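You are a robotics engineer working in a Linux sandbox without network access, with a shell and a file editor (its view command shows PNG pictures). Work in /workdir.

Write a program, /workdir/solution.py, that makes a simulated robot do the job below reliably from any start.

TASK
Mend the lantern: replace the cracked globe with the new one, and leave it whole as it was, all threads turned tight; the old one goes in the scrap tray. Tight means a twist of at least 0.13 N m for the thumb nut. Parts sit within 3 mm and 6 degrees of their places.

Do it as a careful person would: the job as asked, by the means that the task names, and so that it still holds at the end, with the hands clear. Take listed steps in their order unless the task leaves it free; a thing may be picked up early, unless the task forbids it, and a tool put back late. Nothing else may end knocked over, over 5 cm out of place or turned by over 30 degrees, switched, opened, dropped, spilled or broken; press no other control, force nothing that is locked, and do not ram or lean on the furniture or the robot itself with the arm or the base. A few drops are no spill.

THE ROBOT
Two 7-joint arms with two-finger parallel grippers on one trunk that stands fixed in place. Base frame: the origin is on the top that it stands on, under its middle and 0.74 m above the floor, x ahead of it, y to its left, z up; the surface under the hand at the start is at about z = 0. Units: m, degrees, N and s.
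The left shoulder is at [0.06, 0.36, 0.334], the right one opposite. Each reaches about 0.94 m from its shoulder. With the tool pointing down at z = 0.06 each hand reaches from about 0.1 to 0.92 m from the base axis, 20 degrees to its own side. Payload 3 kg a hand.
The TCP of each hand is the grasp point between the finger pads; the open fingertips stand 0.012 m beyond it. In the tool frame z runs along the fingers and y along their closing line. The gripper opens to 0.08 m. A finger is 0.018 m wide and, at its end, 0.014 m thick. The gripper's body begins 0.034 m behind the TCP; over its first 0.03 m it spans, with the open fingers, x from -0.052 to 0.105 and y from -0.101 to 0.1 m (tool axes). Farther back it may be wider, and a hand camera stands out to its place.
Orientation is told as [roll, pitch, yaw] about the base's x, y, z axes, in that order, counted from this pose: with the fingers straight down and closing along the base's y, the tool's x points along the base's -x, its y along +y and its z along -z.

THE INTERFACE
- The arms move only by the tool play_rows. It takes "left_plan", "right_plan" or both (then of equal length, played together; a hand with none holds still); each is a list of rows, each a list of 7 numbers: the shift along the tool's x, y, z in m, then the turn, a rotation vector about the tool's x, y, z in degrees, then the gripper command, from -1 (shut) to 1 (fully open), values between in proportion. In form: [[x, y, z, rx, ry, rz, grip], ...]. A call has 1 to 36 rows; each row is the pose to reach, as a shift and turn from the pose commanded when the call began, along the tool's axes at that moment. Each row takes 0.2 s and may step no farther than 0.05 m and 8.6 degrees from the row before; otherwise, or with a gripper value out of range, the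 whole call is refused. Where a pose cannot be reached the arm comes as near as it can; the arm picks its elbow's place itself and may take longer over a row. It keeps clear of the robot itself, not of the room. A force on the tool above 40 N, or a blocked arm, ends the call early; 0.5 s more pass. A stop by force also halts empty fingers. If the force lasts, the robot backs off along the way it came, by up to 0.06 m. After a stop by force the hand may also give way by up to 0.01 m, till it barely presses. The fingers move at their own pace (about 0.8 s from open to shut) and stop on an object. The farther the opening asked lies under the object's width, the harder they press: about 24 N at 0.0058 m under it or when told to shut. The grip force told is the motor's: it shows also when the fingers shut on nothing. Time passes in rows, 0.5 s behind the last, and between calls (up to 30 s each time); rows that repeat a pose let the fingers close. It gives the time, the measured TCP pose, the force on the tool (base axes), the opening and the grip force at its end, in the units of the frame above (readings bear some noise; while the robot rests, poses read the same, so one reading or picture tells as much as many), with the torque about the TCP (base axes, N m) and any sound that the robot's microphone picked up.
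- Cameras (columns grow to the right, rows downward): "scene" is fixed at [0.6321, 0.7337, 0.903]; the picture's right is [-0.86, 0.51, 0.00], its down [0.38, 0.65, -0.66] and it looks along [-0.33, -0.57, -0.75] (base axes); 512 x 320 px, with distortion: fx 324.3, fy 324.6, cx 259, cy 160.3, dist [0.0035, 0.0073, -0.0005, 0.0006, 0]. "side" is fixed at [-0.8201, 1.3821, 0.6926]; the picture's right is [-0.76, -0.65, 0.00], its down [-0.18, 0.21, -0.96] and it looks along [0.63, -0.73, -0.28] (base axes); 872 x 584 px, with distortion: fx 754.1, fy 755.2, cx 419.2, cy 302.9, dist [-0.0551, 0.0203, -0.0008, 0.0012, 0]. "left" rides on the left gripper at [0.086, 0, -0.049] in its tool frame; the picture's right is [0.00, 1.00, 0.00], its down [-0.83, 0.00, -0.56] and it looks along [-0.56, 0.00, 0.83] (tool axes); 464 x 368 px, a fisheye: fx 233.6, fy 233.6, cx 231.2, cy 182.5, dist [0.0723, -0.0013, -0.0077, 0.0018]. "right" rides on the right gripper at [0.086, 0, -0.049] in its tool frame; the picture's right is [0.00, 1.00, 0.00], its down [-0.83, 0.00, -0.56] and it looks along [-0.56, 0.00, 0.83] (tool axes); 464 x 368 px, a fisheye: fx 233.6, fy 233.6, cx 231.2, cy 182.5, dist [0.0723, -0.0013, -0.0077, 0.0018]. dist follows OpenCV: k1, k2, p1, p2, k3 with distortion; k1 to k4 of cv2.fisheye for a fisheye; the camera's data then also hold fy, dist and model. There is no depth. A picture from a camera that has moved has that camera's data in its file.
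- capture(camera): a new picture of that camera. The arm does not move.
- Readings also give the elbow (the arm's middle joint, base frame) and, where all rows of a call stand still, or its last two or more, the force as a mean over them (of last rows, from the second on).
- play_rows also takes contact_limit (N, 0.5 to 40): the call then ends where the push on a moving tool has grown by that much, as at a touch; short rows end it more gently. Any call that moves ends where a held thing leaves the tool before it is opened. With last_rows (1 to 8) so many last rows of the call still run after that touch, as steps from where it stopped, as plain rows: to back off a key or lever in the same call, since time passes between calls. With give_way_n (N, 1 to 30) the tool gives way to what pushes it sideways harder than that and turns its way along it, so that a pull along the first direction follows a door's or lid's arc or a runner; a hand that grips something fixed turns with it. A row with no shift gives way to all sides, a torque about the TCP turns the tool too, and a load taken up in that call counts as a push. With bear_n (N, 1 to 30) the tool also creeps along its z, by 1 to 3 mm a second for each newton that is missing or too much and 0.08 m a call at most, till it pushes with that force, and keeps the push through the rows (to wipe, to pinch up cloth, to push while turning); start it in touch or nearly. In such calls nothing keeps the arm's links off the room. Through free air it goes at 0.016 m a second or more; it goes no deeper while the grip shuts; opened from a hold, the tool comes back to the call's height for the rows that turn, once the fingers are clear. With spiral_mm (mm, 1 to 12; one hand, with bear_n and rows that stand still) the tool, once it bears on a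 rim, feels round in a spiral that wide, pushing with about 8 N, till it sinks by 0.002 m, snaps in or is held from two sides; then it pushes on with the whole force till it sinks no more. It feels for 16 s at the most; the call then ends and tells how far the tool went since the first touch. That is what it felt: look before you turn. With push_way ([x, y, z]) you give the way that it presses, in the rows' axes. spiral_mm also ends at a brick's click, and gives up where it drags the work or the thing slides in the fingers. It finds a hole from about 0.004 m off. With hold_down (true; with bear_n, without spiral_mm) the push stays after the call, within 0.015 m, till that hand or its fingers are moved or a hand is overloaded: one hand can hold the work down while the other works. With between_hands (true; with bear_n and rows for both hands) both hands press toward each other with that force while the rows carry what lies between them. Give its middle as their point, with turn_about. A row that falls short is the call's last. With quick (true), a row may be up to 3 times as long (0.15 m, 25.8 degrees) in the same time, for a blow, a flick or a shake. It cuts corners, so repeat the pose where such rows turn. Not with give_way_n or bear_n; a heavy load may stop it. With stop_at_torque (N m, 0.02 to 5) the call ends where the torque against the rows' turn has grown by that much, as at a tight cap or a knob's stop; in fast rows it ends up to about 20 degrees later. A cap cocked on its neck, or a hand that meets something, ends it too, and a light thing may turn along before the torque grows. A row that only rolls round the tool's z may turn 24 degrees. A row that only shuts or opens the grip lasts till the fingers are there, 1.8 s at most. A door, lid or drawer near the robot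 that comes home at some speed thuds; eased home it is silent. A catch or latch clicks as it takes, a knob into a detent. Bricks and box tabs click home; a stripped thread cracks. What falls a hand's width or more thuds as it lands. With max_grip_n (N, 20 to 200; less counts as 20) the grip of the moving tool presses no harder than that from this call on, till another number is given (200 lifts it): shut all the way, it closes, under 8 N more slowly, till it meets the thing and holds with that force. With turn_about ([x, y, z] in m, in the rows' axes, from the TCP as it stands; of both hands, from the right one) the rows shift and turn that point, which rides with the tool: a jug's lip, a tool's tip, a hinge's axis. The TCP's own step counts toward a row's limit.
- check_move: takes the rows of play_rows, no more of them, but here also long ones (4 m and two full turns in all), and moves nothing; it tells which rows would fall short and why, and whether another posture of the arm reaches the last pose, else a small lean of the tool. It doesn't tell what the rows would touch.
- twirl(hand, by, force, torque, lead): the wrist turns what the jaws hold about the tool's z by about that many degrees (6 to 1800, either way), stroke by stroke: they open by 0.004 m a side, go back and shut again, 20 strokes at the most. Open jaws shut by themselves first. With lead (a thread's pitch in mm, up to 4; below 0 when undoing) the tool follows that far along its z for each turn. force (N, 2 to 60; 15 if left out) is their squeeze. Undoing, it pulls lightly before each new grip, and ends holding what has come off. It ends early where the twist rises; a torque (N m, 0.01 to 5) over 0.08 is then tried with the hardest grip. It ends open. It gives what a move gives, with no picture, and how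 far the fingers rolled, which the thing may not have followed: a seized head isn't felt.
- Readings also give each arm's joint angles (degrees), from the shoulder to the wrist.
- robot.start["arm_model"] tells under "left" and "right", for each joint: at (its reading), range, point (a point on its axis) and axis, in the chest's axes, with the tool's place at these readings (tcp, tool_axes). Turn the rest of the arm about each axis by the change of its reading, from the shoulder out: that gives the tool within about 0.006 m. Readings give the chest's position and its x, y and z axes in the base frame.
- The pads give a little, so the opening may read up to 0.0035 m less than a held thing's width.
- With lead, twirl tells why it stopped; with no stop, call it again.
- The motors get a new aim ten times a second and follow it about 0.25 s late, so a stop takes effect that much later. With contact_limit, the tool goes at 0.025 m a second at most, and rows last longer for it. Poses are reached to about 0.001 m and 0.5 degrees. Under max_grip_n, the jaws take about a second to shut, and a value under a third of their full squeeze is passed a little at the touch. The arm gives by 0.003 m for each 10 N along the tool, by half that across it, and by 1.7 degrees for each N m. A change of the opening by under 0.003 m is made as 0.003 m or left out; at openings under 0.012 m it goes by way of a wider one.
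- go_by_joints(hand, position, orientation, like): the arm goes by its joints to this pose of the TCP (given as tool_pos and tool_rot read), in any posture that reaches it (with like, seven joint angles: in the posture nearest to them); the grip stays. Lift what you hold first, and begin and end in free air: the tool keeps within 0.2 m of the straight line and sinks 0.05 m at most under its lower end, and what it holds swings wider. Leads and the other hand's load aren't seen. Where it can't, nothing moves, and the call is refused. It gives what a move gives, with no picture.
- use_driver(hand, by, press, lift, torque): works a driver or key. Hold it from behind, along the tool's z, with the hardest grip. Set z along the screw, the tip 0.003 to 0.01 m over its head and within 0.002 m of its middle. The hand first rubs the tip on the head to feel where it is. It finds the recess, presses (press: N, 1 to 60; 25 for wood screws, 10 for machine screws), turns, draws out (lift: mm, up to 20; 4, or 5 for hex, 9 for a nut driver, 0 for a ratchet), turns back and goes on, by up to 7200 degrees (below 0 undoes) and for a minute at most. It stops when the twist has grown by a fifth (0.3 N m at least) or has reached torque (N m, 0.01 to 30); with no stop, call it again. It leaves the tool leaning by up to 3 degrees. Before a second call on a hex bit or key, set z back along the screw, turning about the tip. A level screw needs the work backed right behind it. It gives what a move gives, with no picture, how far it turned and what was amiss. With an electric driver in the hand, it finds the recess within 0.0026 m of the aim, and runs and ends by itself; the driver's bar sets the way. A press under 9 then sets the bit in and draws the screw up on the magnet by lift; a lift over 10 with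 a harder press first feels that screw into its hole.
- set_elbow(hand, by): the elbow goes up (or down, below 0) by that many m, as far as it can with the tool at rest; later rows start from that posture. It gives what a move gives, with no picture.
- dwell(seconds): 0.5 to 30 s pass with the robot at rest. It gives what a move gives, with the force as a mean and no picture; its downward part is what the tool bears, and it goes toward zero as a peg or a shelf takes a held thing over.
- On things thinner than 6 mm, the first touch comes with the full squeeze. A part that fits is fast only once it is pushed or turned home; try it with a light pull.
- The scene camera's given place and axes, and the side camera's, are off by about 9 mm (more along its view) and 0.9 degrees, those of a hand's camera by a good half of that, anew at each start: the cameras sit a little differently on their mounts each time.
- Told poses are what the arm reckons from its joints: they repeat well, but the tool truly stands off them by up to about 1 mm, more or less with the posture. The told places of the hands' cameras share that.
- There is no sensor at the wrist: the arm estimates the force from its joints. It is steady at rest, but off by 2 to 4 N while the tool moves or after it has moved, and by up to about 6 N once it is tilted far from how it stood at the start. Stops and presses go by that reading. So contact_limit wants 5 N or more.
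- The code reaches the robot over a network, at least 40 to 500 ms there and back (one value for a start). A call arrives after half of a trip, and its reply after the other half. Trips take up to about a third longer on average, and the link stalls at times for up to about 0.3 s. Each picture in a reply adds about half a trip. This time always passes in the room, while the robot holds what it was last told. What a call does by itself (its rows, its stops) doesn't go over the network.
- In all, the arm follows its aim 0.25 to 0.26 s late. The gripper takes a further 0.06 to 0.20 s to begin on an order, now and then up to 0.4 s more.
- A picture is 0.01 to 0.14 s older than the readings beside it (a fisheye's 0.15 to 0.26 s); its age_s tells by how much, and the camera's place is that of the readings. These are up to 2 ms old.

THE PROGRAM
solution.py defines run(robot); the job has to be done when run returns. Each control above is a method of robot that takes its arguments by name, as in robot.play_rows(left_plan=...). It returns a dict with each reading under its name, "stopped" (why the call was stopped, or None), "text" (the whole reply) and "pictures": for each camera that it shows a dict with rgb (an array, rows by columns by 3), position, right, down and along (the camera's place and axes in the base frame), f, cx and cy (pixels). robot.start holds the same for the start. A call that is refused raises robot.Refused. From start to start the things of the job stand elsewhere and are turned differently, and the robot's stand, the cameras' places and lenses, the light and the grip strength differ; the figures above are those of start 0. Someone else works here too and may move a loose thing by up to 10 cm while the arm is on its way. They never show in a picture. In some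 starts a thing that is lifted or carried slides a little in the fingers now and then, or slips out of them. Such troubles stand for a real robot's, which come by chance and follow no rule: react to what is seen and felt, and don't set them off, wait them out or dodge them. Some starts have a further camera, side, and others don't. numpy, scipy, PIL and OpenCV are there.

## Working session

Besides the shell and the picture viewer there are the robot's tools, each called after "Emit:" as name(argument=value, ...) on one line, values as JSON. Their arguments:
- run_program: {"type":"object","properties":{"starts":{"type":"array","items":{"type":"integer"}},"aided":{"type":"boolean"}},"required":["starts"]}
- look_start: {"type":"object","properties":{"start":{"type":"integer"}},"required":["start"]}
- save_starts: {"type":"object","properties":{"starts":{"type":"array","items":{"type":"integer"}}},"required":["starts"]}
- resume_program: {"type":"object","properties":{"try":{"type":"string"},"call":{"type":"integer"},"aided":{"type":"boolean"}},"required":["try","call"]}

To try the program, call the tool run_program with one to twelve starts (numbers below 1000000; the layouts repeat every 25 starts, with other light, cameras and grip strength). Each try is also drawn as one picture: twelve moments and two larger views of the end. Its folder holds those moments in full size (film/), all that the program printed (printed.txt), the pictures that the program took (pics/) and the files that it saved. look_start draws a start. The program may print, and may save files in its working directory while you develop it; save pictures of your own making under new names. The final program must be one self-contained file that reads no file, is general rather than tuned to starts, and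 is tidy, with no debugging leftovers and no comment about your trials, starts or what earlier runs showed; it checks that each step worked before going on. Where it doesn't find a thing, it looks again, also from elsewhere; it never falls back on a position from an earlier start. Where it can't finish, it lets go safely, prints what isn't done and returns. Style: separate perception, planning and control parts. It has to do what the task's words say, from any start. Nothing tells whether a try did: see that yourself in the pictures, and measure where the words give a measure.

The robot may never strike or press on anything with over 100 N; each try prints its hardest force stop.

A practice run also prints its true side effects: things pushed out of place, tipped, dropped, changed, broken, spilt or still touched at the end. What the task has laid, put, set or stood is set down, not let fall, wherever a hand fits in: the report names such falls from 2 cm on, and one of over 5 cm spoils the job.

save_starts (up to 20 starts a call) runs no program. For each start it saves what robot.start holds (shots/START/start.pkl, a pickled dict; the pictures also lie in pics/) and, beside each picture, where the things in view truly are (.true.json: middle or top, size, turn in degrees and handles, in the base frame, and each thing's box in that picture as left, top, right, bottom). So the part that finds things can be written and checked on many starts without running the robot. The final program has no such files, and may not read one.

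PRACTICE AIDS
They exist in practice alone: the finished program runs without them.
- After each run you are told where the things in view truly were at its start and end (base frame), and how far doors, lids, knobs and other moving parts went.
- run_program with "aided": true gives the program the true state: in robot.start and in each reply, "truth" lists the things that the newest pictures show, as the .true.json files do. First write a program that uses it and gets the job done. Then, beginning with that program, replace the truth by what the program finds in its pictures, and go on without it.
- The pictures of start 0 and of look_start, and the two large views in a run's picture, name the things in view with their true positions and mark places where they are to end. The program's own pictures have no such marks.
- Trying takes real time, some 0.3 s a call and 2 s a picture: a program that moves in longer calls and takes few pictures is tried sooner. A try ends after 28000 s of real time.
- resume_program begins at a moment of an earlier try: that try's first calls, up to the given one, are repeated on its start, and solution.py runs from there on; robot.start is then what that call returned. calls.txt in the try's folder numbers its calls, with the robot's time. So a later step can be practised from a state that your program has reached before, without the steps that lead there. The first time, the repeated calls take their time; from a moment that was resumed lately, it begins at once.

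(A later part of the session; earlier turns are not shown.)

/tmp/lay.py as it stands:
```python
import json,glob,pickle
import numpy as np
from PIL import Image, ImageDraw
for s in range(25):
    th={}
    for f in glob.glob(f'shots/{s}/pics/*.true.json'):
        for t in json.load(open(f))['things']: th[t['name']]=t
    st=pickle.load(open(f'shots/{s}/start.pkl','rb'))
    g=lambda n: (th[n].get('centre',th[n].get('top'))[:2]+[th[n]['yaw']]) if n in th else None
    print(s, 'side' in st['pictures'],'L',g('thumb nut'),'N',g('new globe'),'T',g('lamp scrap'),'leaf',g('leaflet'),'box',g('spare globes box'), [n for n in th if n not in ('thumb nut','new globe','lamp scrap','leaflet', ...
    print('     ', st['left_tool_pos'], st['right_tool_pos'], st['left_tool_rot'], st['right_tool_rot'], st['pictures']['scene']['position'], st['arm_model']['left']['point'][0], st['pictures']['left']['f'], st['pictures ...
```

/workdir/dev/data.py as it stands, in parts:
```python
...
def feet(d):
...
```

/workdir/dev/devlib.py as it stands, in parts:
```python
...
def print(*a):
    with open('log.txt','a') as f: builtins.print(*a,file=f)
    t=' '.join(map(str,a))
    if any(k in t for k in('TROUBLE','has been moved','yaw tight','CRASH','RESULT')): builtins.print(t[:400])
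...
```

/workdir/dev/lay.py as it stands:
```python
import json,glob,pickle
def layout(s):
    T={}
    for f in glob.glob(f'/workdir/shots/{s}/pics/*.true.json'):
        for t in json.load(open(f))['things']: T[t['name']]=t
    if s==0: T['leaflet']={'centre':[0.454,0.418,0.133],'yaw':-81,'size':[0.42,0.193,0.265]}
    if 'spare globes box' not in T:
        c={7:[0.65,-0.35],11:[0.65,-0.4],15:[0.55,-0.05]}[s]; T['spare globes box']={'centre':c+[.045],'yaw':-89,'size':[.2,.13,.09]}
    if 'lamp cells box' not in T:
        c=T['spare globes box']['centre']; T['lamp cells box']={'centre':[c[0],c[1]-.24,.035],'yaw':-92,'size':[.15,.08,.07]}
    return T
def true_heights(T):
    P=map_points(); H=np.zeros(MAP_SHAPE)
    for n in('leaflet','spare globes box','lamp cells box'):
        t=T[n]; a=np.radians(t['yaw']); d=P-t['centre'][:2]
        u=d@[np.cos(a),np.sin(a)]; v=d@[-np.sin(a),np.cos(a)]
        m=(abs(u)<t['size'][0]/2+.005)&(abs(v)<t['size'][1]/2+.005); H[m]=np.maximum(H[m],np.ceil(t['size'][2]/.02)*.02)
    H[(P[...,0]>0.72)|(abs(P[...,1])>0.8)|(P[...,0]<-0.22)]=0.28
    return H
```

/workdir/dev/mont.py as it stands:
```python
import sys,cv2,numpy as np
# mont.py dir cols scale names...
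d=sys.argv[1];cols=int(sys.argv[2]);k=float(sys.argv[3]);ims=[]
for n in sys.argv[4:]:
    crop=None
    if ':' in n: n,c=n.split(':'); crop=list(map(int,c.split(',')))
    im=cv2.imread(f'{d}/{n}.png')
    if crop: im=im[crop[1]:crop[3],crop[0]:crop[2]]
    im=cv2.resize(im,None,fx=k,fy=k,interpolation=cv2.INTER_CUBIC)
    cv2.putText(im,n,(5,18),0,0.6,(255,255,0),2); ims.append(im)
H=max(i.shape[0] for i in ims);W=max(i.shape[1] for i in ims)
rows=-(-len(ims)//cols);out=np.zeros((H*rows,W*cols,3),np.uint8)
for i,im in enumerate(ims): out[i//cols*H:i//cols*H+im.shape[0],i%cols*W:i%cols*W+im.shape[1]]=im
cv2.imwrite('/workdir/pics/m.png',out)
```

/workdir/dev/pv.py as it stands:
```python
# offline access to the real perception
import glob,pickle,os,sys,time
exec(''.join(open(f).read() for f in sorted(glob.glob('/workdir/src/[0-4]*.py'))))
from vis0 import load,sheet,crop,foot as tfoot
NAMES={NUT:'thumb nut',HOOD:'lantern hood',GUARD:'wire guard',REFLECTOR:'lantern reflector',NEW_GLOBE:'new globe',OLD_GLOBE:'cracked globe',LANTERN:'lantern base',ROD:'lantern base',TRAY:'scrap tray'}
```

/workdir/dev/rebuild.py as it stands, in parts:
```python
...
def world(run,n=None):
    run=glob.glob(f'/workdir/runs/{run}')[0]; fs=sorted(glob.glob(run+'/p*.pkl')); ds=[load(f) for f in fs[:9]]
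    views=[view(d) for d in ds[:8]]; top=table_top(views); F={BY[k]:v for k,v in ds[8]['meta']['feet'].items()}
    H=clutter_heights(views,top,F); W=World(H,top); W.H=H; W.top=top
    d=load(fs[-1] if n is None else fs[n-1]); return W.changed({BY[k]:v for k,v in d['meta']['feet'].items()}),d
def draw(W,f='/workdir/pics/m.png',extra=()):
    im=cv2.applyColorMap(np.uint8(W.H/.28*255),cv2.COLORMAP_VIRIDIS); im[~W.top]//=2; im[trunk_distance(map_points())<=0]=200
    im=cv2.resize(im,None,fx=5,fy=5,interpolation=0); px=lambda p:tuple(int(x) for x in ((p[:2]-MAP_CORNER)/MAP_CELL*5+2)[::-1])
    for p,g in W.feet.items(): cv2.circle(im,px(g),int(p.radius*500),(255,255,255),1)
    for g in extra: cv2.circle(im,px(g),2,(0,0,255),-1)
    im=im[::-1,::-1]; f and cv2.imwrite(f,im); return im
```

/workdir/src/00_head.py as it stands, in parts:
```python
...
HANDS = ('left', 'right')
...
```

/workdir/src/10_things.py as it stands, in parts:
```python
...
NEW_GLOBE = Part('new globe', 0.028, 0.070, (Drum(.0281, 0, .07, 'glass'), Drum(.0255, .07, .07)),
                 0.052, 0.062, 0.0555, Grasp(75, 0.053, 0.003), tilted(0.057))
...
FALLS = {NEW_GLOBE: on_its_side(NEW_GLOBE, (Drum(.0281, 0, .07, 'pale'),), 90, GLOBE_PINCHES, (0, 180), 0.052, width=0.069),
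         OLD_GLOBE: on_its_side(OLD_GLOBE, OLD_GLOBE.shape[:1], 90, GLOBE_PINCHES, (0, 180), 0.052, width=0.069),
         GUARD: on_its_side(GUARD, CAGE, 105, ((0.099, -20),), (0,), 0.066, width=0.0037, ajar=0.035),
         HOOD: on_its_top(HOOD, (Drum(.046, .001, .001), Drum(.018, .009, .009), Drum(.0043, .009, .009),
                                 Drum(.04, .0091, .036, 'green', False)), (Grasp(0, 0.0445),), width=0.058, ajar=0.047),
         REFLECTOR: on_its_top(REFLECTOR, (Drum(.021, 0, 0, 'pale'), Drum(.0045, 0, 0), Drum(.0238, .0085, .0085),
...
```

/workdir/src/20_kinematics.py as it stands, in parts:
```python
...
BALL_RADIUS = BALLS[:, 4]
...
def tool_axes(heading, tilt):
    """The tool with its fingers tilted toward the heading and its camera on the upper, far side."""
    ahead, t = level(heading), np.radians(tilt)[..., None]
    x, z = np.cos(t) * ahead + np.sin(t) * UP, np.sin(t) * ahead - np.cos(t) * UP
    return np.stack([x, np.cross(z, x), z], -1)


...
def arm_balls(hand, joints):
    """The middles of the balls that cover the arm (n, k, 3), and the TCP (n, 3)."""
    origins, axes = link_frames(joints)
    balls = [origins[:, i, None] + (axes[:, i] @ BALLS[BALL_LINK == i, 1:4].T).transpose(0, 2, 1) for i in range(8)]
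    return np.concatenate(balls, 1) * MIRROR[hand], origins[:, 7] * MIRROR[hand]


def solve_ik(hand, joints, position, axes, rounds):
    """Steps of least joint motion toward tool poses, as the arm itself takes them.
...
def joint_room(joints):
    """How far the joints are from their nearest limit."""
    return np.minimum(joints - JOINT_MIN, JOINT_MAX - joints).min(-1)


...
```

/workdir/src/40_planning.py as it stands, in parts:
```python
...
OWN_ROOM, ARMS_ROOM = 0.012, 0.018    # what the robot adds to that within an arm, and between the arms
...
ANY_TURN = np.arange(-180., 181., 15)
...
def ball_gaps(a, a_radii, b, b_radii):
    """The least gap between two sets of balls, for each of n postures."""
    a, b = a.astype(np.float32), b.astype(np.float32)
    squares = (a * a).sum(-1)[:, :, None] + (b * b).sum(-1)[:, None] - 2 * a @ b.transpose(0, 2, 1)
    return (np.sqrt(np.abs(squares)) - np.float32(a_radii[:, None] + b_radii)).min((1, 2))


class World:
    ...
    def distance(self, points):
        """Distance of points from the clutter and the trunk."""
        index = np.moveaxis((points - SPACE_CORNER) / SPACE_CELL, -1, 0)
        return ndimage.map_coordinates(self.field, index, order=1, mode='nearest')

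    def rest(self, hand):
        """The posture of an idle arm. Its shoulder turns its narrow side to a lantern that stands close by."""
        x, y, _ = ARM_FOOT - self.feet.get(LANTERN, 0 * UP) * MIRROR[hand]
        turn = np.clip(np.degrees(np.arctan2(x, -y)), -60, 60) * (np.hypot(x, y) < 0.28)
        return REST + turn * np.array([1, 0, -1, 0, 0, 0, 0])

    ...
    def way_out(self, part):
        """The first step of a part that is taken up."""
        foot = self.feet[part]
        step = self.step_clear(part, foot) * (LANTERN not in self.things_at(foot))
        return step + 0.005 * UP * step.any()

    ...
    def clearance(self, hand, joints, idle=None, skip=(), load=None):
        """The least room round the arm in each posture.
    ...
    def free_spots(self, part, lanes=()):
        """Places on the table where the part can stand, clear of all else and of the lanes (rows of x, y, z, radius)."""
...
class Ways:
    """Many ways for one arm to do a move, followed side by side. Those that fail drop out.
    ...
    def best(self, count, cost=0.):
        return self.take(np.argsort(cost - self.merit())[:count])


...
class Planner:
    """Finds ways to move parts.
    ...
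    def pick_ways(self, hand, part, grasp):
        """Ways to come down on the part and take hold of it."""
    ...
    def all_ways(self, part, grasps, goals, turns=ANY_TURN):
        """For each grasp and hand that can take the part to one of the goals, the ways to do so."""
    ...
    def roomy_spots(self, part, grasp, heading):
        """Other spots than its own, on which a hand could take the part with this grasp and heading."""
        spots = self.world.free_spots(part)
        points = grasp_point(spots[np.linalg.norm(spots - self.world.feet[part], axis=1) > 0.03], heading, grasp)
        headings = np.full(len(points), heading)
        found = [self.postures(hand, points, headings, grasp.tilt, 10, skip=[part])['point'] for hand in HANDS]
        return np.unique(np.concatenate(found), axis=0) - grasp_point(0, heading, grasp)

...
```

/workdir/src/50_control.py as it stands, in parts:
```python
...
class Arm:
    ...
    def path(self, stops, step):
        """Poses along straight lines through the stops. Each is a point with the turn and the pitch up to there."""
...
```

View /workdir/runs/085_start1058/film.png

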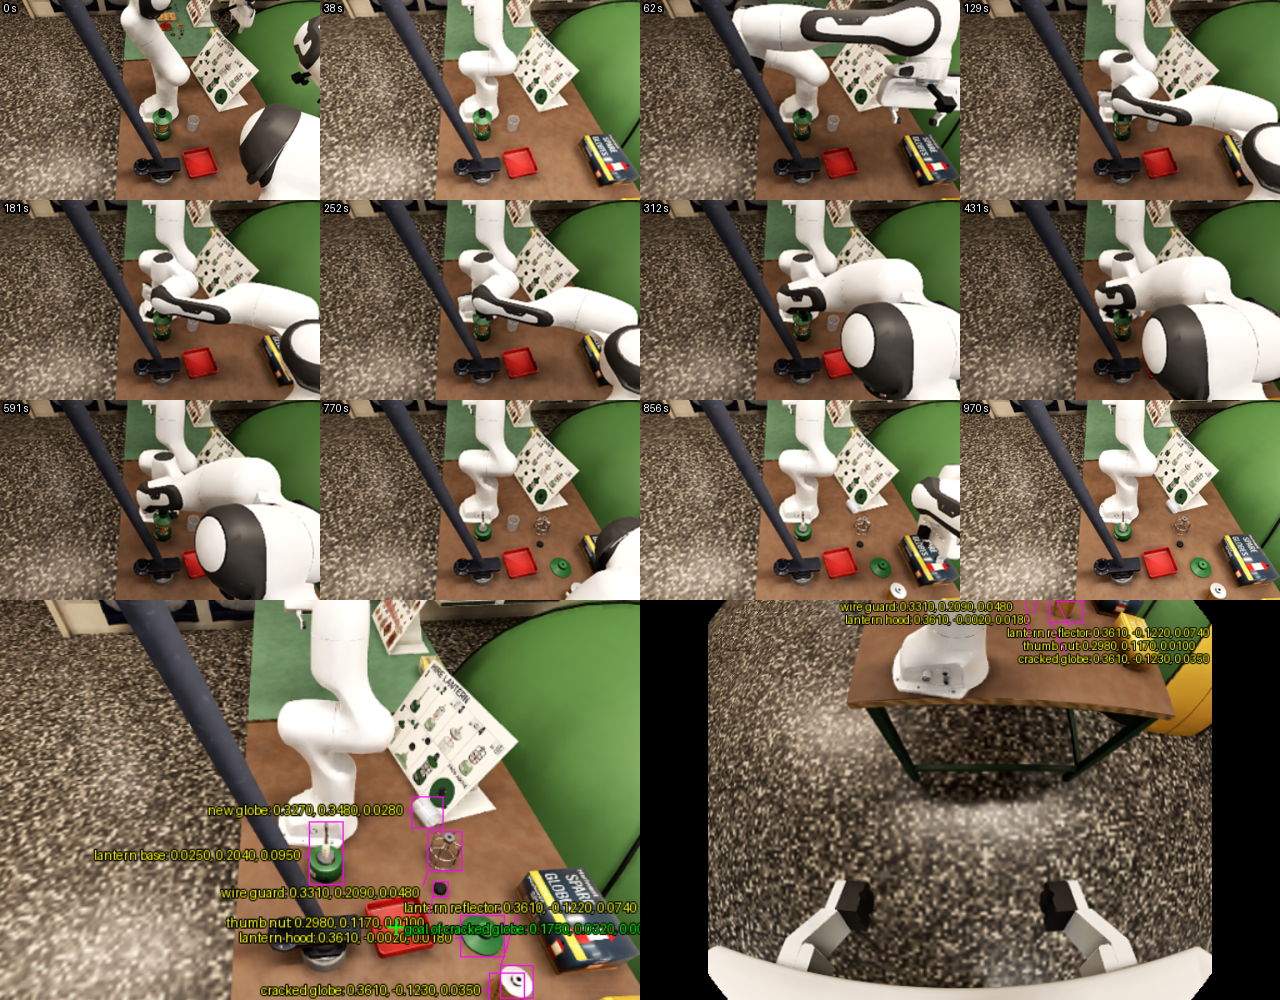

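```bash
cd /workdir; cat dev/rebuild.py; cat src/32_map.py; python3 dev/mont.py runs/085_start1058 2 1.3 p084_l_seek p085_l_seek
```

```text
# rebuild the program's world from a run's pictures: world(run, picture number)
from data import *
exec(open('/workdir/src/50_control.py').read())
BY={p.name:p for p in NAMES}
def world(run,n=None):
    run=glob.glob(f'/workdir/runs/{run}')[0]; fs=sorted(glob.glob(run+'/p*.pkl')); ds=[load(f) for f in fs[:9]]
    views=[view(d) for d in ds[:8]]; top=table_top(views); F={BY[k]:v for k,v in ds[8]['meta']['feet'].items()}
    H=clutter_heights(views,top,F); W=World(H,top); W.H=H; W.top=top
    d=load(fs[-1] if n is None else fs[n-1]); return W.changed({BY[k]:v for k,v in d['meta']['feet'].items()}),d
def draw(W,f='/workdir/pics/m.png',extra=()):
    im=cv2.applyColorMap(np.uint8(W.H/.28*255),cv2.COLORMAP_VIRIDIS); im[~W.top]//=2; im[trunk_distance(map_points())<=0]=200
    im=cv2.resize(im,None,fx=5,fy=5,interpolation=0); px=lambda p:tuple(int(x) for x in ((p[:2]-MAP_CORNER)/MAP_CELL*5+2)[::-1])
    for p,g in W.feet.items(): cv2.circle(im,px(g),int(p.radius*500),(255,255,255),1)
    for g in extra: cv2.circle(im,px(g),2,(0,0,255),-1)
    im=im[::-1,::-1]; f and cv2.imwrite(f,im); return im
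# ---------------------------------------------------------------- perception: the table

MAP_CORNER = np.array([-0.3, -0.9])
MAP_CELL = 0.01
MAP_SHAPE = (121, 181)
TALL, LOW, BEYOND = 0.28, 0.12, 0.06    # the most that stands up: a paper sign, other clutter, things off the table


def map_points():
    """The places of the table map's cells."""
    return np.dstack([np.moveaxis(np.indices(MAP_SHAPE), 0, -1) * MAP_CELL + MAP_CORNER, np.zeros(MAP_SHAPE)])


def map_lookup(values, points):
    index = np.moveaxis((points[..., :2] - MAP_CORNER) / MAP_CELL, -1, 0)
    return ndimage.map_coordinates(values, index, order=1, mode='nearest')


def map_distance(cells):
    """How far each cell is from the nearest of these."""
    return ndimage.distance_transform_edt(~cells) * MAP_CELL if cells.any() else np.ones(MAP_SHAPE)


def patches(cells, least):
    """The cells that lie in patches of at least so many."""
    labels = ndimage.label(cells)[0]
    return cells & (np.bincount(labels.ravel())[labels] >= least)


def usual_hue(views):
    """The commonest hue of the table top between the arms."""
    ground = grid(0.2, 0.01) + [0.3, 0, 0]
    hues = np.concatenate([sample(view.hue, view.pixels(ground))[sample(view.clear, view.pixels(ground)) > 0.99]
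                           for view in views])
    hue = np.median(hues, 0)
    for _ in range(5):
        hue = hues[np.linalg.norm(hues - hue, axis=1) < 0.1].mean(0)
    return hue


def colour_votes(views, colour, points):
    """How many of the views show this colour at each point, and how many show the point at all."""
    votes = [sample(np.dstack([view.colours[colour] * view.clear, view.clear]), view.pixels(points)) for view in views]
    return np.moveaxis(np.sum(votes, 0), -1, 0)


def edge_density(views, things):
    """How full of edges the views are just above each cell, apart from these things (listed with their feet)."""
    views = [view.without(things) for view in views]
    votes = sum(colour_votes(views, 'edge', map_points() + height * UP) for height in (0.02, 0.035, 0.05))
    edges, seen = ndimage.gaussian_filter(votes, (0, 2.5, 2.5))
    return edges / (seen + 3)


def bare_share(views, feet):
    """The share of the views that show each cell bare, or that would without the things that have these feet."""
    bare, seen = colour_votes(views, 'table', map_points())
    near = [np.linalg.norm((map_points() - foot) * LEVEL, axis=-1) < thing.radius + 0.03 for thing, foot in feet.items()]
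    return np.where(np.any(near, 0), 1, bare / (seen + 0.01))


def table_top(views):
    """The cells within the table's edges."""
    labels = ndimage.label(ndimage.binary_opening(colour_votes(views, 'table', map_points())[0] > 0.8, iterations=2))[0]
    bare = labels == 1 + np.bincount(labels.ravel(), minlength=2)[1:].argmax()
    rows, columns = np.nonzero(bare)
    return cv2.fillConvexPoly(np.zeros(MAP_SHAPE, np.uint8), cv2.convexHull(np.column_stack([columns, rows])), 1) > 0


def clutter_heights(views, top, feet):
    """How high things may stand in each cell, apart from the robot and those with known feet.

    Space is empty where a camera sees the bare table through it.
    """
    ground = map_points()
    known = trunk_distance(ground) < 0.06
    for thing, foot in feet.items():
        known |= np.linalg.norm((ground - foot)[..., :2], axis=-1) < thing.radius + 0.04
    (bare, seen), white = colour_votes(views, 'table', ground), colour_votes(views, 'white', ground)[0]
    full = ndimage.binary_opening((bare < 0.7) & ~known, np.ones((3, 3)))
    paper = full & top & (trunk_distance(ground) > 0.15) & (ndimage.uniform_filter(white / (seen + 0.01), 5) > 0.4)
    near_paper = map_distance(patches(ndimage.binary_opening(paper, iterations=2), 200)) < 0.12
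    heights = np.zeros(MAP_SHAPE)
    for height in np.arange(0, TALL, 0.02):
        full &= colour_votes(views, 'table', ground + height * UP)[0] < 0.7
        heights[full] = height + 0.02
        full |= ndimage.binary_dilation(full & near_paper & top, np.ones((3, 3)))
    heights = np.minimum(heights, np.where(near_paper, TALL, np.where(top, LOW, BEYOND)))
    return np.maximum(heights, np.minimum(ndimage.maximum_filter(heights, 3), 0.04))
```

View /workdir/pics/m.png

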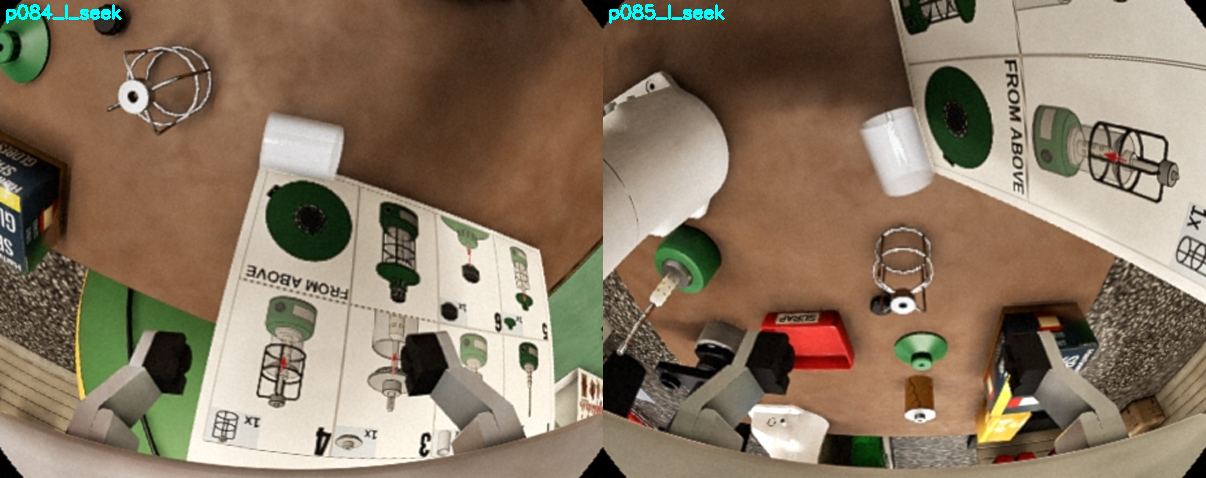

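```bash
cd /workdir/dev; head -20 data.py; cat > /tmp/b.py <<'E'
import sys; sys.path.insert(0,'/workdir/dev')
from rebuild import *
import time
W,d=world('085_start1058')
W.feet[NEW_GLOBE]=np.array([.33,.349,0]); W.lying[NEW_GLOBE]=(109,90)
draw(W)
fall=FALLS[NEW_GLOBE]; rng=np.random.default_rng(0)
for cut in (0,.012,.024,.036):
    W.cramped[NEW_GLOBE]=cut
    P=Planner(W,rng,.25)
    print(cut,[(g.tilt,g.spin,[len(P.pick_ways(h,NEW_GLOBE,g)) for h in HANDS]) for g in fall.shifts])
print(len(W.free_spots(NEW_GLOBE)))
for turn in ANY_TURN[1::3]:
    s=Planner(W,rng).roomy_spots(NEW_GLOBE,fall.rights[0],109+turn)
    print(turn,len(s),[(g.tilt,g.spin,w.hand,len(w)) for g,w in P.all_ways(NEW_GLOBE,fall.shifts,s,[turn])])
E
python3 /tmp/b.py
```

```text
from pv import *
def runs(pat='02[3567]_*'): return sorted(glob.glob('/workdir/runs/'+pat))
MC=pickle.load(open('mounts2.pkl','rb')) if os.path.exists('mounts2.pkl') else {}
def mount(run,h):
    if (run,h) not in MC:
        ps=[load(f)['pic'] for f in sorted(glob.glob(f'{run}/p*_{h}_survey.pkl'))[:4]]
        MC[run,h]=find_mount(ps) if ps else None; pickle.dump(MC,open('mounts2.pkl','wb'))
    return MC[run,h]
def feet(d):
    o={}
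    for p,n in NAMES.items():
        t=d['truth'].get(n)
        if t is None and p is TRAY and 'lamp scrap' in d['truth']: t=dict(centre=d['truth']['lamp scrap']['top'])
        if t is None or t.get('tilt',0)>0: continue
        if p is TRAY: o[p]=np.array(t['centre'][:2]+[0.])
        else: o[p]=tfoot(dict(d,seen={n}),n)
    return o
def stacks(d):
    F=feet(d); out=[]
    for p in F:
0 [(-15, 0, [0, 0]), (-15, 180, [0, 0]), (0, -90, [0, 0]), (0, 90, [0, 0]), (20, -90, [0, 0]), (20, 90, [0, 0]), (35, -90, [0, 0]), (35, 90, [0, 0])]
0.012 [(-15, 0, [0, 0]), (-15, 180, [0, 0]), (0, -90, [0, 0]), (0, 90, [0, 0]), (20, -90, [0, 0]), (20, 90, [0, 0]), (35, -90, [0, 0]), (35, 90, [0, 0])]
0.024 [(-15, 0, [0, 0]), (-15, 180, [0, 0]), (0, -90, [0, 0]), (0, 90, [0, 6]), (20, -90, [0, 0]), (20, 90, [0, 0]), (35, -90, [0, 0]), (35, 90, [0, 0])]
0.036 [(-15, 0, [0, 0]), (-15, 180, [0, 0]), (0, -90, [0, 0]), (0, 90, [0, 10]), (20, -90, [0, 0]), (20, 90, [0, 0]), (35, -90, [0, 0]), (35, 90, [0, 0])]
156
-165.0 30 []
-120.0 33 []
-75.0 38 []
-30.0 39 []
15.0 32 []
60.0 31 []
105.0 26 []
150.0 24 []
```

View /workdir/pics/m.png

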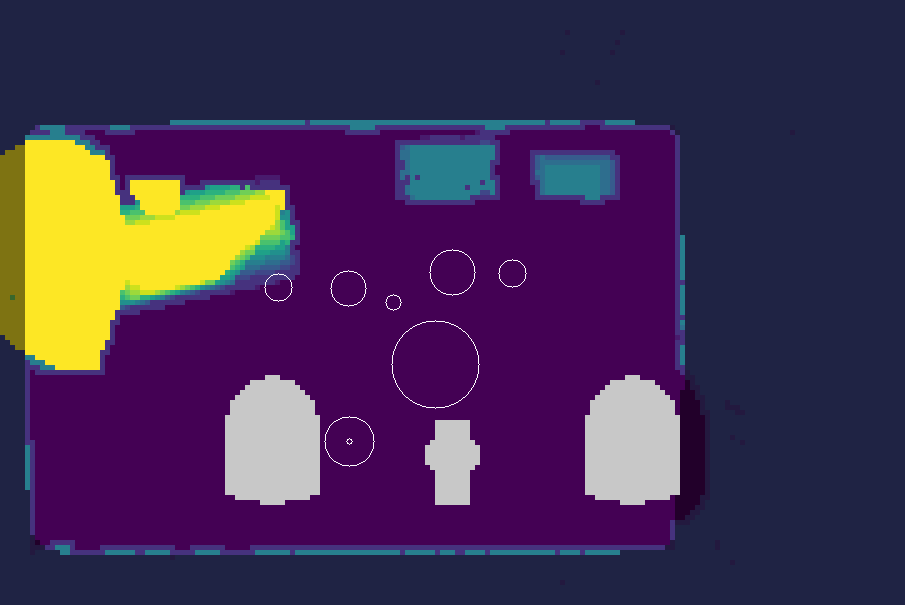

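```bash
cd /workdir/dev; cat > /tmp/b.py <<'E'
import sys; sys.path.insert(0,'/workdir/dev')
from rebuild import *
W,d=world('085_start1058')
W.feet[NEW_GLOBE]=np.array([.33,.349,0]); W.lying[NEW_GLOBE]=(109,90)
fall=FALLS[NEW_GLOBE]; rng=np.random.default_rng(0)
W.cramped[NEW_GLOBE]=.036
P=Planner(W,rng,.25)
print(W.way_out(NEW_GLOBE))
f=Ways.follow
def follow(s,point,turn=0.,pitch=0.,**c):
    r=f(s,point,turn,pitch,**c)
    if len(s): print('   ',s.hand,len(s),'->',len(r),np.round(point[0],3),'jr',s['joint_room'].max().round(),'room',s['room'].max().round(3))
    return r
s=Planner(W,rng).roomy_spots(NEW_GLOBE,fall.rights[0],109+15)
Ways.follow=follow
for g in fall.shifts[2:]:
    print(g.tilt,g.spin)
    list(P.all_ways(NEW_GLOBE,[g],s,[15]))
E
python3 /tmp/b.py; grep -n "BALL\|HAND_\|CAMERA" ../src/20_kinematics.py | head -30
```

```text
[-0.02598076 -0.015       0.005     ]
0 -90
0 90
    left 28 -> 8 [0.33  0.349 0.112] jr 10.0 room 0.024
    left 8 -> 0 [0.33  0.349 0.24 ] jr 2.0 room 0.022
    right 15 -> 7 [0.33  0.349 0.112] jr 38.0 room 0.024
    right 7 -> 7 [0.33  0.349 0.24 ] jr 28.0 room 0.018
    right 7 -> 7 [0.33  0.349 0.112] jr 28.0 room 0.018
    right 7 -> 7 [0.33  0.349 0.052] jr 28.0 room 0.018
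    right 1190 -> 1190 [0.304 0.334 0.057] jr 28.0 room 0.018
    right 1190 -> 0 [0.304 0.334 0.282] jr 28.0 room 0.018
20 -90
    left 33 -> 6 [0.32  0.346 0.112] jr 12.0 room 0.009
    left 6 -> 0 [0.32  0.346 0.24 ] jr 7.0 room 0.009
20 90
35 -90
    left 13 -> 0 [0.312 0.343 0.112] jr 4.0 room 0.026
35 90
16:BALLS = np.array(
29:BALL_LINK = BALLS[:, 0].astype(int)
30:BALL_RADIUS = BALLS[:, 4]
89:    balls = [origins[:, i, None] + (axes[:, i] @ BALLS[BALL_LINK == i, 1:4].T).transpose(0, 2, 1) for i in range(8)]
```

```bash
cd /workdir/dev; sed -n 1,45p ../src/20_kinematics.py; cat > /tmp/b.py <<'E'
import sys; sys.path.insert(0,'/workdir/dev')
from rebuild import *
W,d=world('085_start1058')
W.feet[NEW_GLOBE]=np.array([.33,.349,0]); W.lying[NEW_GLOBE]=(109,90)
fall=FALLS[NEW_GLOBE]; rng=np.random.default_rng(0)
W.cramped[NEW_GLOBE]=.036
P=Planner(W,rng,.25)
w=P.pick_ways('right',NEW_GLOBE,fall.shifts[3]).best(1)
j=w['joints']
for z in np.arange(.057,.29,.025):
    j,miss,fr=solve_ik('right',j,np.array([[.304,.334,z]]),tool_axes(w['heading'],w['tilt']),6)
    b=arm_balls('right',j)[0]
    print(round(z,3),miss.round(4),fr.round(3),joint_room(j).round(),W.clearance('right',j,skip=[NEW_GLOBE]).round(3),'map',(W.distance(b[:,4:])-BALL_RADIUS[4:]).min().round(3),'arm',(ball_gaps(b[:,4:],BALL_RADIUS[4:],arm_balls('left',W.rest('left'))[0],BALL_RADIUS)-ARMS_ROOM).round(3))
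E
python3 /tmp/b.py; cat bench.py | head -60
```

```text
# ---------------------------------------------------------------- kinematics

# The left arm is the mirror image of the right one, so one chain serves for both.
MIRROR = {'left': np.array([1., -1., 1.]), 'right': np.array([1., 1., 1.])}
ARM_FOOT = np.array([0.06, -0.36, 0.])
LINKS = ((0, 0.334, 0), (0, 0, -1), (0, 0.316, 1), (0.0825, 0, 1),
         (-0.0825, 0.384, -1), (0, 0, 1), (0.088, 0, 1), (0, 0.207, 0))   # length, offset, twist
JOINT_SIGN = np.array([1., 1., 1., -1., 1., -1., 1.])
JOINT_ZERO = np.array([0., 0., 0., 0., 0., 180., 45.])
JOINT_MIN = np.array([-164., -99., -164., 6., -164., -33., -209.])
JOINT_MAX = np.array([164., 99., 164., 174., 164., 179., 119.])
REST = np.array([-90., 11., 0., 99., 0., 116., 0.])
FINGERS_DOWN = np.diag([-1., 1., -1.])

# Balls that cover the arm: link, place in the link's frame, radius. Link 7 is the tool.
BALLS = np.array(
    [(0, 0, 0, -0.17, .065), (0, 0, 0, -0.11, .062), (0, 0, -0.03, -0.04, .06), (0, 0, -0.075, 0, .062),
     (1, 0, 0, 0.075, .062), (1, 0, 0, 0.02, .06), (1, 0, -0.06, 0.03, .06), (1, 0, -0.12, 0, .06),
     (1, 0, -0.17, 0, .06), (2, 0, 0, -0.11, .06), (2, 0, 0, -0.06, .06), (2, 0.04, 0.03, -0.02, .055),
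     (2, 0.0825, 0.06, 0, .058), (2, 0.0825, 0.02, 0, .056), (3, 0, 0, 0.06, .058), (3, 0, 0, 0.02, .056),
     (3, -0.04, 0.03, 0.03, .055), (3, -0.0825, 0.06, 0, .058), (3, -0.0825, 0.11, 0, .058),
     (4, 0, 0, -0.23, .058), (4, 0, 0.03, -0.19, .05), (4, 0, 0.06, -0.15, .042), (4, 0, 0.08, -0.10, .038),
     (4, 0, 0.085, -0.055, .042), (4, 0, 0.082, 0, .054), (4, 0, 0.03, 0, .052), (5, 0, 0, 0.003, .054),
     (5, 0.045, 0, 0, .047), (5, 0.088, 0.042, 0, .05), (5, 0.088, -0.01, 0, .05),
     (6, 0, 0, 0.075, .05), (6, 0.045, 0.045, 0.085, .03), (6, 0.06, 0.06, 0.085, .022)]
    + [(7, 0, y, z, .034) for y in (-0.071, -0.036, 0, 0.036, 0.071) for z in (-0.064, -0.09)]
    + [(7, 0.086, 0, -0.056, .024), (7, 0.05, 0, -0.08, .018), (7, -0.036, 0, -0.062, .024)]
    + [(7, 0, y, z, r) for s in (-1, 1) for y, z, r in ((s * 0.047, 0.002, .013), (s * 0.062, -0.02, .016))])
BALL_LINK = BALLS[:, 0].astype(int)
BALL_RADIUS = BALLS[:, 4]
# The trunk, with the room that the robot keeps round it, as rounded blocks:
# back, front, middle (of |y|), half width, rounding, top.
TRUNK = ((-0.005, -0.005, 0, 0, 0.053, 0.08), (-0.095, 0.06, 0, 0.026, 0.008, 0.102),
         (-0.07, 0.06, 0.36, 0.075, 0.02, 0.025), (-0.025, 0.06, 0.36, 0, 0.08, 0.04),
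         (-0.02, 0.06, 0.36, 0, 0.068, 0.10), (0.06, 0.06, 0.36, 0, 0.092, 0.17))


def level(heading):
    """The level unit vector with this heading."""
    a = np.radians(heading)
    return np.stack([np.cos(a), np.sin(a), np.zeros_like(a)], -1)


def wrapped(angle):
    return (angle + 180) % 360 - 180
0.057 [0.] [0.105] [23.] [0.029] map 0.013 arm [0.029]
0.082 [0.] [0.106] [25.] [0.019] map 0.022 arm [0.019]
0.107 [0.] [0.106] [27.] [0.014] map 0.032 arm [0.014]
0.132 [0.] [0.106] [29.] [0.012] map 0.04 arm [0.012]
0.157 [0.] [0.105] [31.] [0.014] map 0.047 arm [0.014]
0.182 [0.] [0.103] [32.] [0.02] map 0.053 arm [0.02]
0.207 [0.] [0.101] [34.] [0.016] map 0.054 arm [0.016]
0.232 [0.] [0.098] [35.] [0.003] map 0.055 arm [0.003]
0.257 [0.] [0.095] [37.] [-0.005] map 0.062 arm [-0.005]
0.282 [0.] [0.09] [38.] [-0.007] map 0.074 arm [-0.007]
# python3 bench.py srcdir seed starts... : whole job on the mock, without strokes; exposure of carried parts
import sys,os
os.environ['OMP_NUM_THREADS']=os.environ['OPENBLAS_NUM_THREADS']='1'
SRC=sys.argv[1]
exec(open('mock.py').read().split("if __name__")[0].replace('/workdir/src/',SRC+'/'))
bare_share=lambda v,f:None
seed=int(sys.argv[2])
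for n in map(int,sys.argv[3:]):
    log=[]; print=lambda *a:log.append(' '.join(map(str,a))); M=Mock(n,np.random.default_rng(seed*100+n),0); patch(M); t=clock(); covered=lambda v,a,b:np.array(list(M.feet.values()))*LEVEL
    job=Job(M); H=job.handler; H.random=np.random.default_rng(seed); rows=[]; carries=[]
    def undo(): job.thread.approach(); job.thread.leave(); job.thread.undone=M.undone=OFF_THREAD; M.feet[NUT]=H.world.feet[NUT]=job.thread.foot(); job.thread.tight=False
    def tighten(): job.thread.approach(); job.thread.leave(); job.thread.tight=True
    job.thread.undo,job.thread.tighten=undo,tighten
    def carry(way):
        ld=H.load; arm=ld.arm; mt=arm.move_through; L=H.world.feet[LANTERN]; got=[]
        def spy(stops,step=.04):
            if not got and len(stops)>1:
                tilt=arm.tilt; P=np.array([p for p,_ in arm.path(stops,step)]); arm.tilt=tilt; z=P[:,2]-ld.grasp.height; got.append(z)
                carries.append((ld.part.name,z,float(map_lookup(H.world.inside,way['goal'][None])[0]),np.linalg.norm((way['goal']-ld.places[0])[:2])))
            mt(stops,step)
        arm.move_through=spy
        try: Handler.carry(H,way)
        finally: del arm.move_through
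    H.carry=carry
    try: job.run()
    except Exception: log.append('  CRASH '+traceback.format_exc()[-900:])
    open(f'/workdir/pics/bl_{n}.txt','w').write('\n'.join(log)); carries=carries or [('x',np.zeros(1),1,0)]; Z=np.concatenate([c[1] for c in carries])
    builtins.print(n,f'cpu {clock()-t:.0f} spots {len(job.spots or ())} takes {len(carries)} rows {len(Z)} fall {np.maximum(Z-.02,0).sum():.2f} over.1 {(Z>.1).sum()} over.04 {(Z>.04).sum()} edge {min(c[2] for c in carries if c[2]>0):.2f} far {max(c[3] for c in carries):.2f}',
        ''.join(c[0].split()[0][0].upper()+str((c[1]>.1).sum())+' ' for c in carries),log[-1][:22],getattr(M,'where',''),[l.strip()[:50] for l in log if l.startswith('  ')][:5],flush=True)
```

```bash
cd /workdir/dev; cut -c1-260 mock.py | head -30; grep -n "def patch" -A22 mock.py | cut -c1-240; cut -c1-240 drop.py | head -40
```

```text
# kinematic mock of the robot with a true-state Sight; python3 mock.py seed noise starts...
import glob,sys,json,pickle,traceback,builtins
exec(''.join(open(f).read() for f in sorted(glob.glob('/workdir/src/*.py'))))
exec(open('lay.py').read().split('def true_heights')[0])
MAPS=pickle.load(open('maps.pkl','rb'))
import types; clock=time.time; time=types.SimpleNamespace(sleep=lambda s:0)
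def true_map(T):
    P=map_points(); H=np.zeros(MAP_SHAPE)
    for n in('leaflet','spare globes box','lamp cells box'):
        t=T[n]; a=np.radians(t['yaw']); d=P[...,:2]-t['centre'][:2]; u=d@[np.cos(a),np.sin(a)]; v=d@[-np.sin(a),np.cos(a)]
        m=(abs(u)<t['size'][0]/2+.005)&(abs(v)<t['size'][1]/2+.005); h=np.full(MAP_SHAPE,.12)
        if n=='leaflet': h=np.clip((v+.11)*3,0.04,.28)
        H[m]=np.maximum(H[m],np.ceil(h[m]/.02)*.02)
    top=(P[...,0]<.7)&(P[...,0]>-.12)&(P[...,1]<.7)&(P[...,1]>min(-.45,T.get('scrap tray',T.get('lamp scrap')).get('centre',T.get('lamp scrap',{}).get('top'))[1]-.17)); H[~top]=np.maximum(H[~top],.06); return H,top
class Mock:
    class Refused(Exception): pass
    def __init__(s,n,rng,noise):
        k,n=n,n%25; s.T=T=layout(n); s.rng=rng; s.noise=noise; s.map=MAPS.get(n) or true_map(T); st=pickle.load(open(f'/workdir/shots/{n}/start.pkl','rb'))
        s.q={h:np.array(st[h+'_joint angles']) for h in HANDS}; s.op={h:.08 for h in HANDS}; s.cmd={h:tool_pose(h,s.q[h]) for h in HANDS}
        L=np.r_[T['thumb nut']['centre'][:2],0]; s.feet={p:L+p.seat*UP for p in WHOLE}; s.feet[NEW_GLOBE]=np.r_[T['new globe']['centre'][:2],0]
        t=T.get('scrap tray'); s.feet[TRAY]=np.r_[(t['centre'] if t else T['lamp scrap']['top'])[:2],0]
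        if k>=25:
            r=np.random.default_rng(k); W=World(*s.map); d=lambda a,b:np.linalg.norm((a-b)[:2]); foot=lambda p:min(d(p,ARM_FOOT*m) for m in MIRROR.values()); cl=lambda p:W.distance(p[None]+.03*UP)[0]
            for _ in range(100000):
                L,G,Y=(s.feet[p]+r.normal(0,.055,3)*LEVEL for p in (LANTERN,NEW_GLOBE,TRAY))
                if (d(L,G)>.105 and d(L,Y)>.16 and d(G,Y)>.16 and foot(L)>.155 and foot(G)>.13 and foot(Y)>.185 and cl(L)>.07 and cl(G)>.04 and cl(Y)>.085
                    and d(L,0*L)>.15 and d(G,0*G)>.1 and min(L[0],G[0])>.02 and Y[0]>.1): break
            s.feet={p:L+p.seat*UP for p in WHOLE}|{NEW_GLOBE:G,TRAY:Y}; s.where=[v[:2].round(2).tolist() for v in (L,G,Y)]
        s.held={}; s.undone=-25; s.tz=0; s.t=0; s.start=s.reply(); s.moved=s.slipped=False; s.calls=0
    def reply(s,stop=None):
76:def patch(M):
77-    global table_top,clutter_heights,Sight,covered,edge_density
78-    edge_density=lambda v,t:0*map_points()[...,0]
79-    covered=lambda v,a:np.array(list(M.feet.values()))*LEVEL
80-    table_top=lambda v:M.map[1]; clutter_heights=lambda v,t,f:M.map[0]
81-    class S:
82-        def __init__(s,p): pass
83-        def view(s,h,p,o=0): return Dummy()
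84-        def search(s,v,st,a,o): p=next(iter(st)); return (M.feet[p]-st[p])*LEVEL
85-        def find(s,v,st,sh,o=(),g=0):
86-            p=min(st,key=lambda p:st[p][2])
87-            if M.noise and not M.moved and not M.held and M.rng.random()<(.002 if NUT in st and LANTERN in st else .06):
88-                W=World(*M.map).changed(M.feet); here=W.things_at(M.feet[p]); big=max(here,key=lambda p:p.radius)
89-                for _ in range(50):
90-                    d=M.rng.uniform(.04,.1)*level(M.rng.uniform(0,360)); f=M.feet[p]+d
91-                    if W.distance(f[None]*LEVEL+.03*UP)[0]>big.radius+.01 and all(np.hypot(*(f-g)[:2])>big.radius+q.radius+.02 for q,g in W.others(here)):
92-                        for q in here: M.feet[q]=M.feet[q]+d
93-                        M.moved=True; print('   [moved]',p.name,f.round(2)); break
94-            d=(M.feet[p]-st[p])*LEVEL; return d if abs(d).max()<.13 else None
95-        def shows(s,v,st,p): return np.linalg.norm(M.feet[p]-st[p])<.005
96-        def find_fallen(s,v,p,pl,le,g): return [(1,np.r_[M.feet[p],0,0])] if p in M.feet and le==0 and len(pl) and np.linalg.norm(pl-M.feet[p],axis=1).min()<.01 else []
97-        def raised(s,v,st): return M.undone<THREAD
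98-        def hold(s,v,st): p=next(iter(st)); return M.feet[p]-st[p],0.
# experiment: open the fingers on purpose during carries, note how the parts come to rest
def drop_carry(H,way,rng):
    load,stops=H.load,way['stops']; arm=load.arm
    if LANTERN in H.world.things_at(load.foot()):
        arm.feel(arm.aim[0]+.014*UP,.005,12); arm.move(stops[1,:3]); stops=stops[2:]
    poses=arm.path(stops,.04); L=H.world.feet[LANTERN]
    ok=[i for i,(p,a) in enumerate(poses) if p[2]-load.grasp.height>.12 and np.hypot(*(p-L)[:2])>.01]
    k=ok[rng.integers(len(ok))] if ok else len(poses)-1
    origin,axes=arm.aim; some=poses[:k+1]+[poses[k]]*3
    rows=[[*(axes.T@(p-origin)),*Rotation.from_matrix(axes.T@t).as_rotvec(degrees=True),-1 if i<k else 1] for i,(p,t) in enumerate(some)]
    arm.grip=1.; arm.call('play_rows',some[-1],**{arm.hand+'_plan':np.round(rows,6).tolist()})
    p=poses[k][0]; stack=list(load.stack); H.load=None; H.attempt=None; arm.withdraw(); SPY.dwell(seconds=2)
    for part in stack:
        place=p*LEVEL
        for _ in range(3):
            SPY.capture(camera='scene') if False else None
            H.look_down(place)
            if NAMES[part.name] not in SPY.seen: SPY.note(SPY.r.capture(camera='scene')); SPY.calls+=1
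            t=SPY.truth[NAMES[part.name]]; c=np.array(t['centre'])
            if np.hypot(*(c-place)[:2])<.02: break
            place=c*LEVEL
            if c[2]<-.05: break
        print('  DROP',part.name,'from r',round(np.hypot(*(p-L)[:2]),2),'z',round(p[2]-load.grasp.height,2),'-> tilt',t['tilt'],'z',c[2],'r',round(np.hypot(*(c-L)[:2]),2),'went',round(np.hypot(*(c-p)[:2]),2),SPY.file,'' if NAMES[part.name] 
        if c[2]<-.05: continue
        H.world.feet[part]=c-part.height/2*UP if t['tilt']<8 else c*LEVEL
        if t['tilt']>=8: H.world.lying[part]=0,t['tilt']
def run(robot):
    global SPY
    SPY=Spy(robot); J=SPY.job=Job(SPY); H=J.handler; rng=np.random.default_rng(int(robot.start['left_tool_pos'][0]*1e4))
    try:
        J.look_over()
        if J.in_the_way: J.make_room()
        J.thread.undo(); H.carry=lambda way:drop_carry(H,way,rng)
        for part in (NUT,HOOD,GUARD,OLD_GLOBE,NEW_GLOBE,REFLECTOR):
            for n in range(4):
                if part not in H.world.feet or part in H.world.lying or n>=2 and not J.on_lantern(part): break
                try:
                    if J.on_lantern(part): J.park(part,[part.fit])
                    elif part is REFLECTOR: H.move_part(part,part.loose,[H.world.feet[LANTERN]+.2*UP]) if H.world.feet[part][2]<.02 else J.fit(part)
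                    else: H.move_part(part,[part.fit],[J.seat(part)])
```

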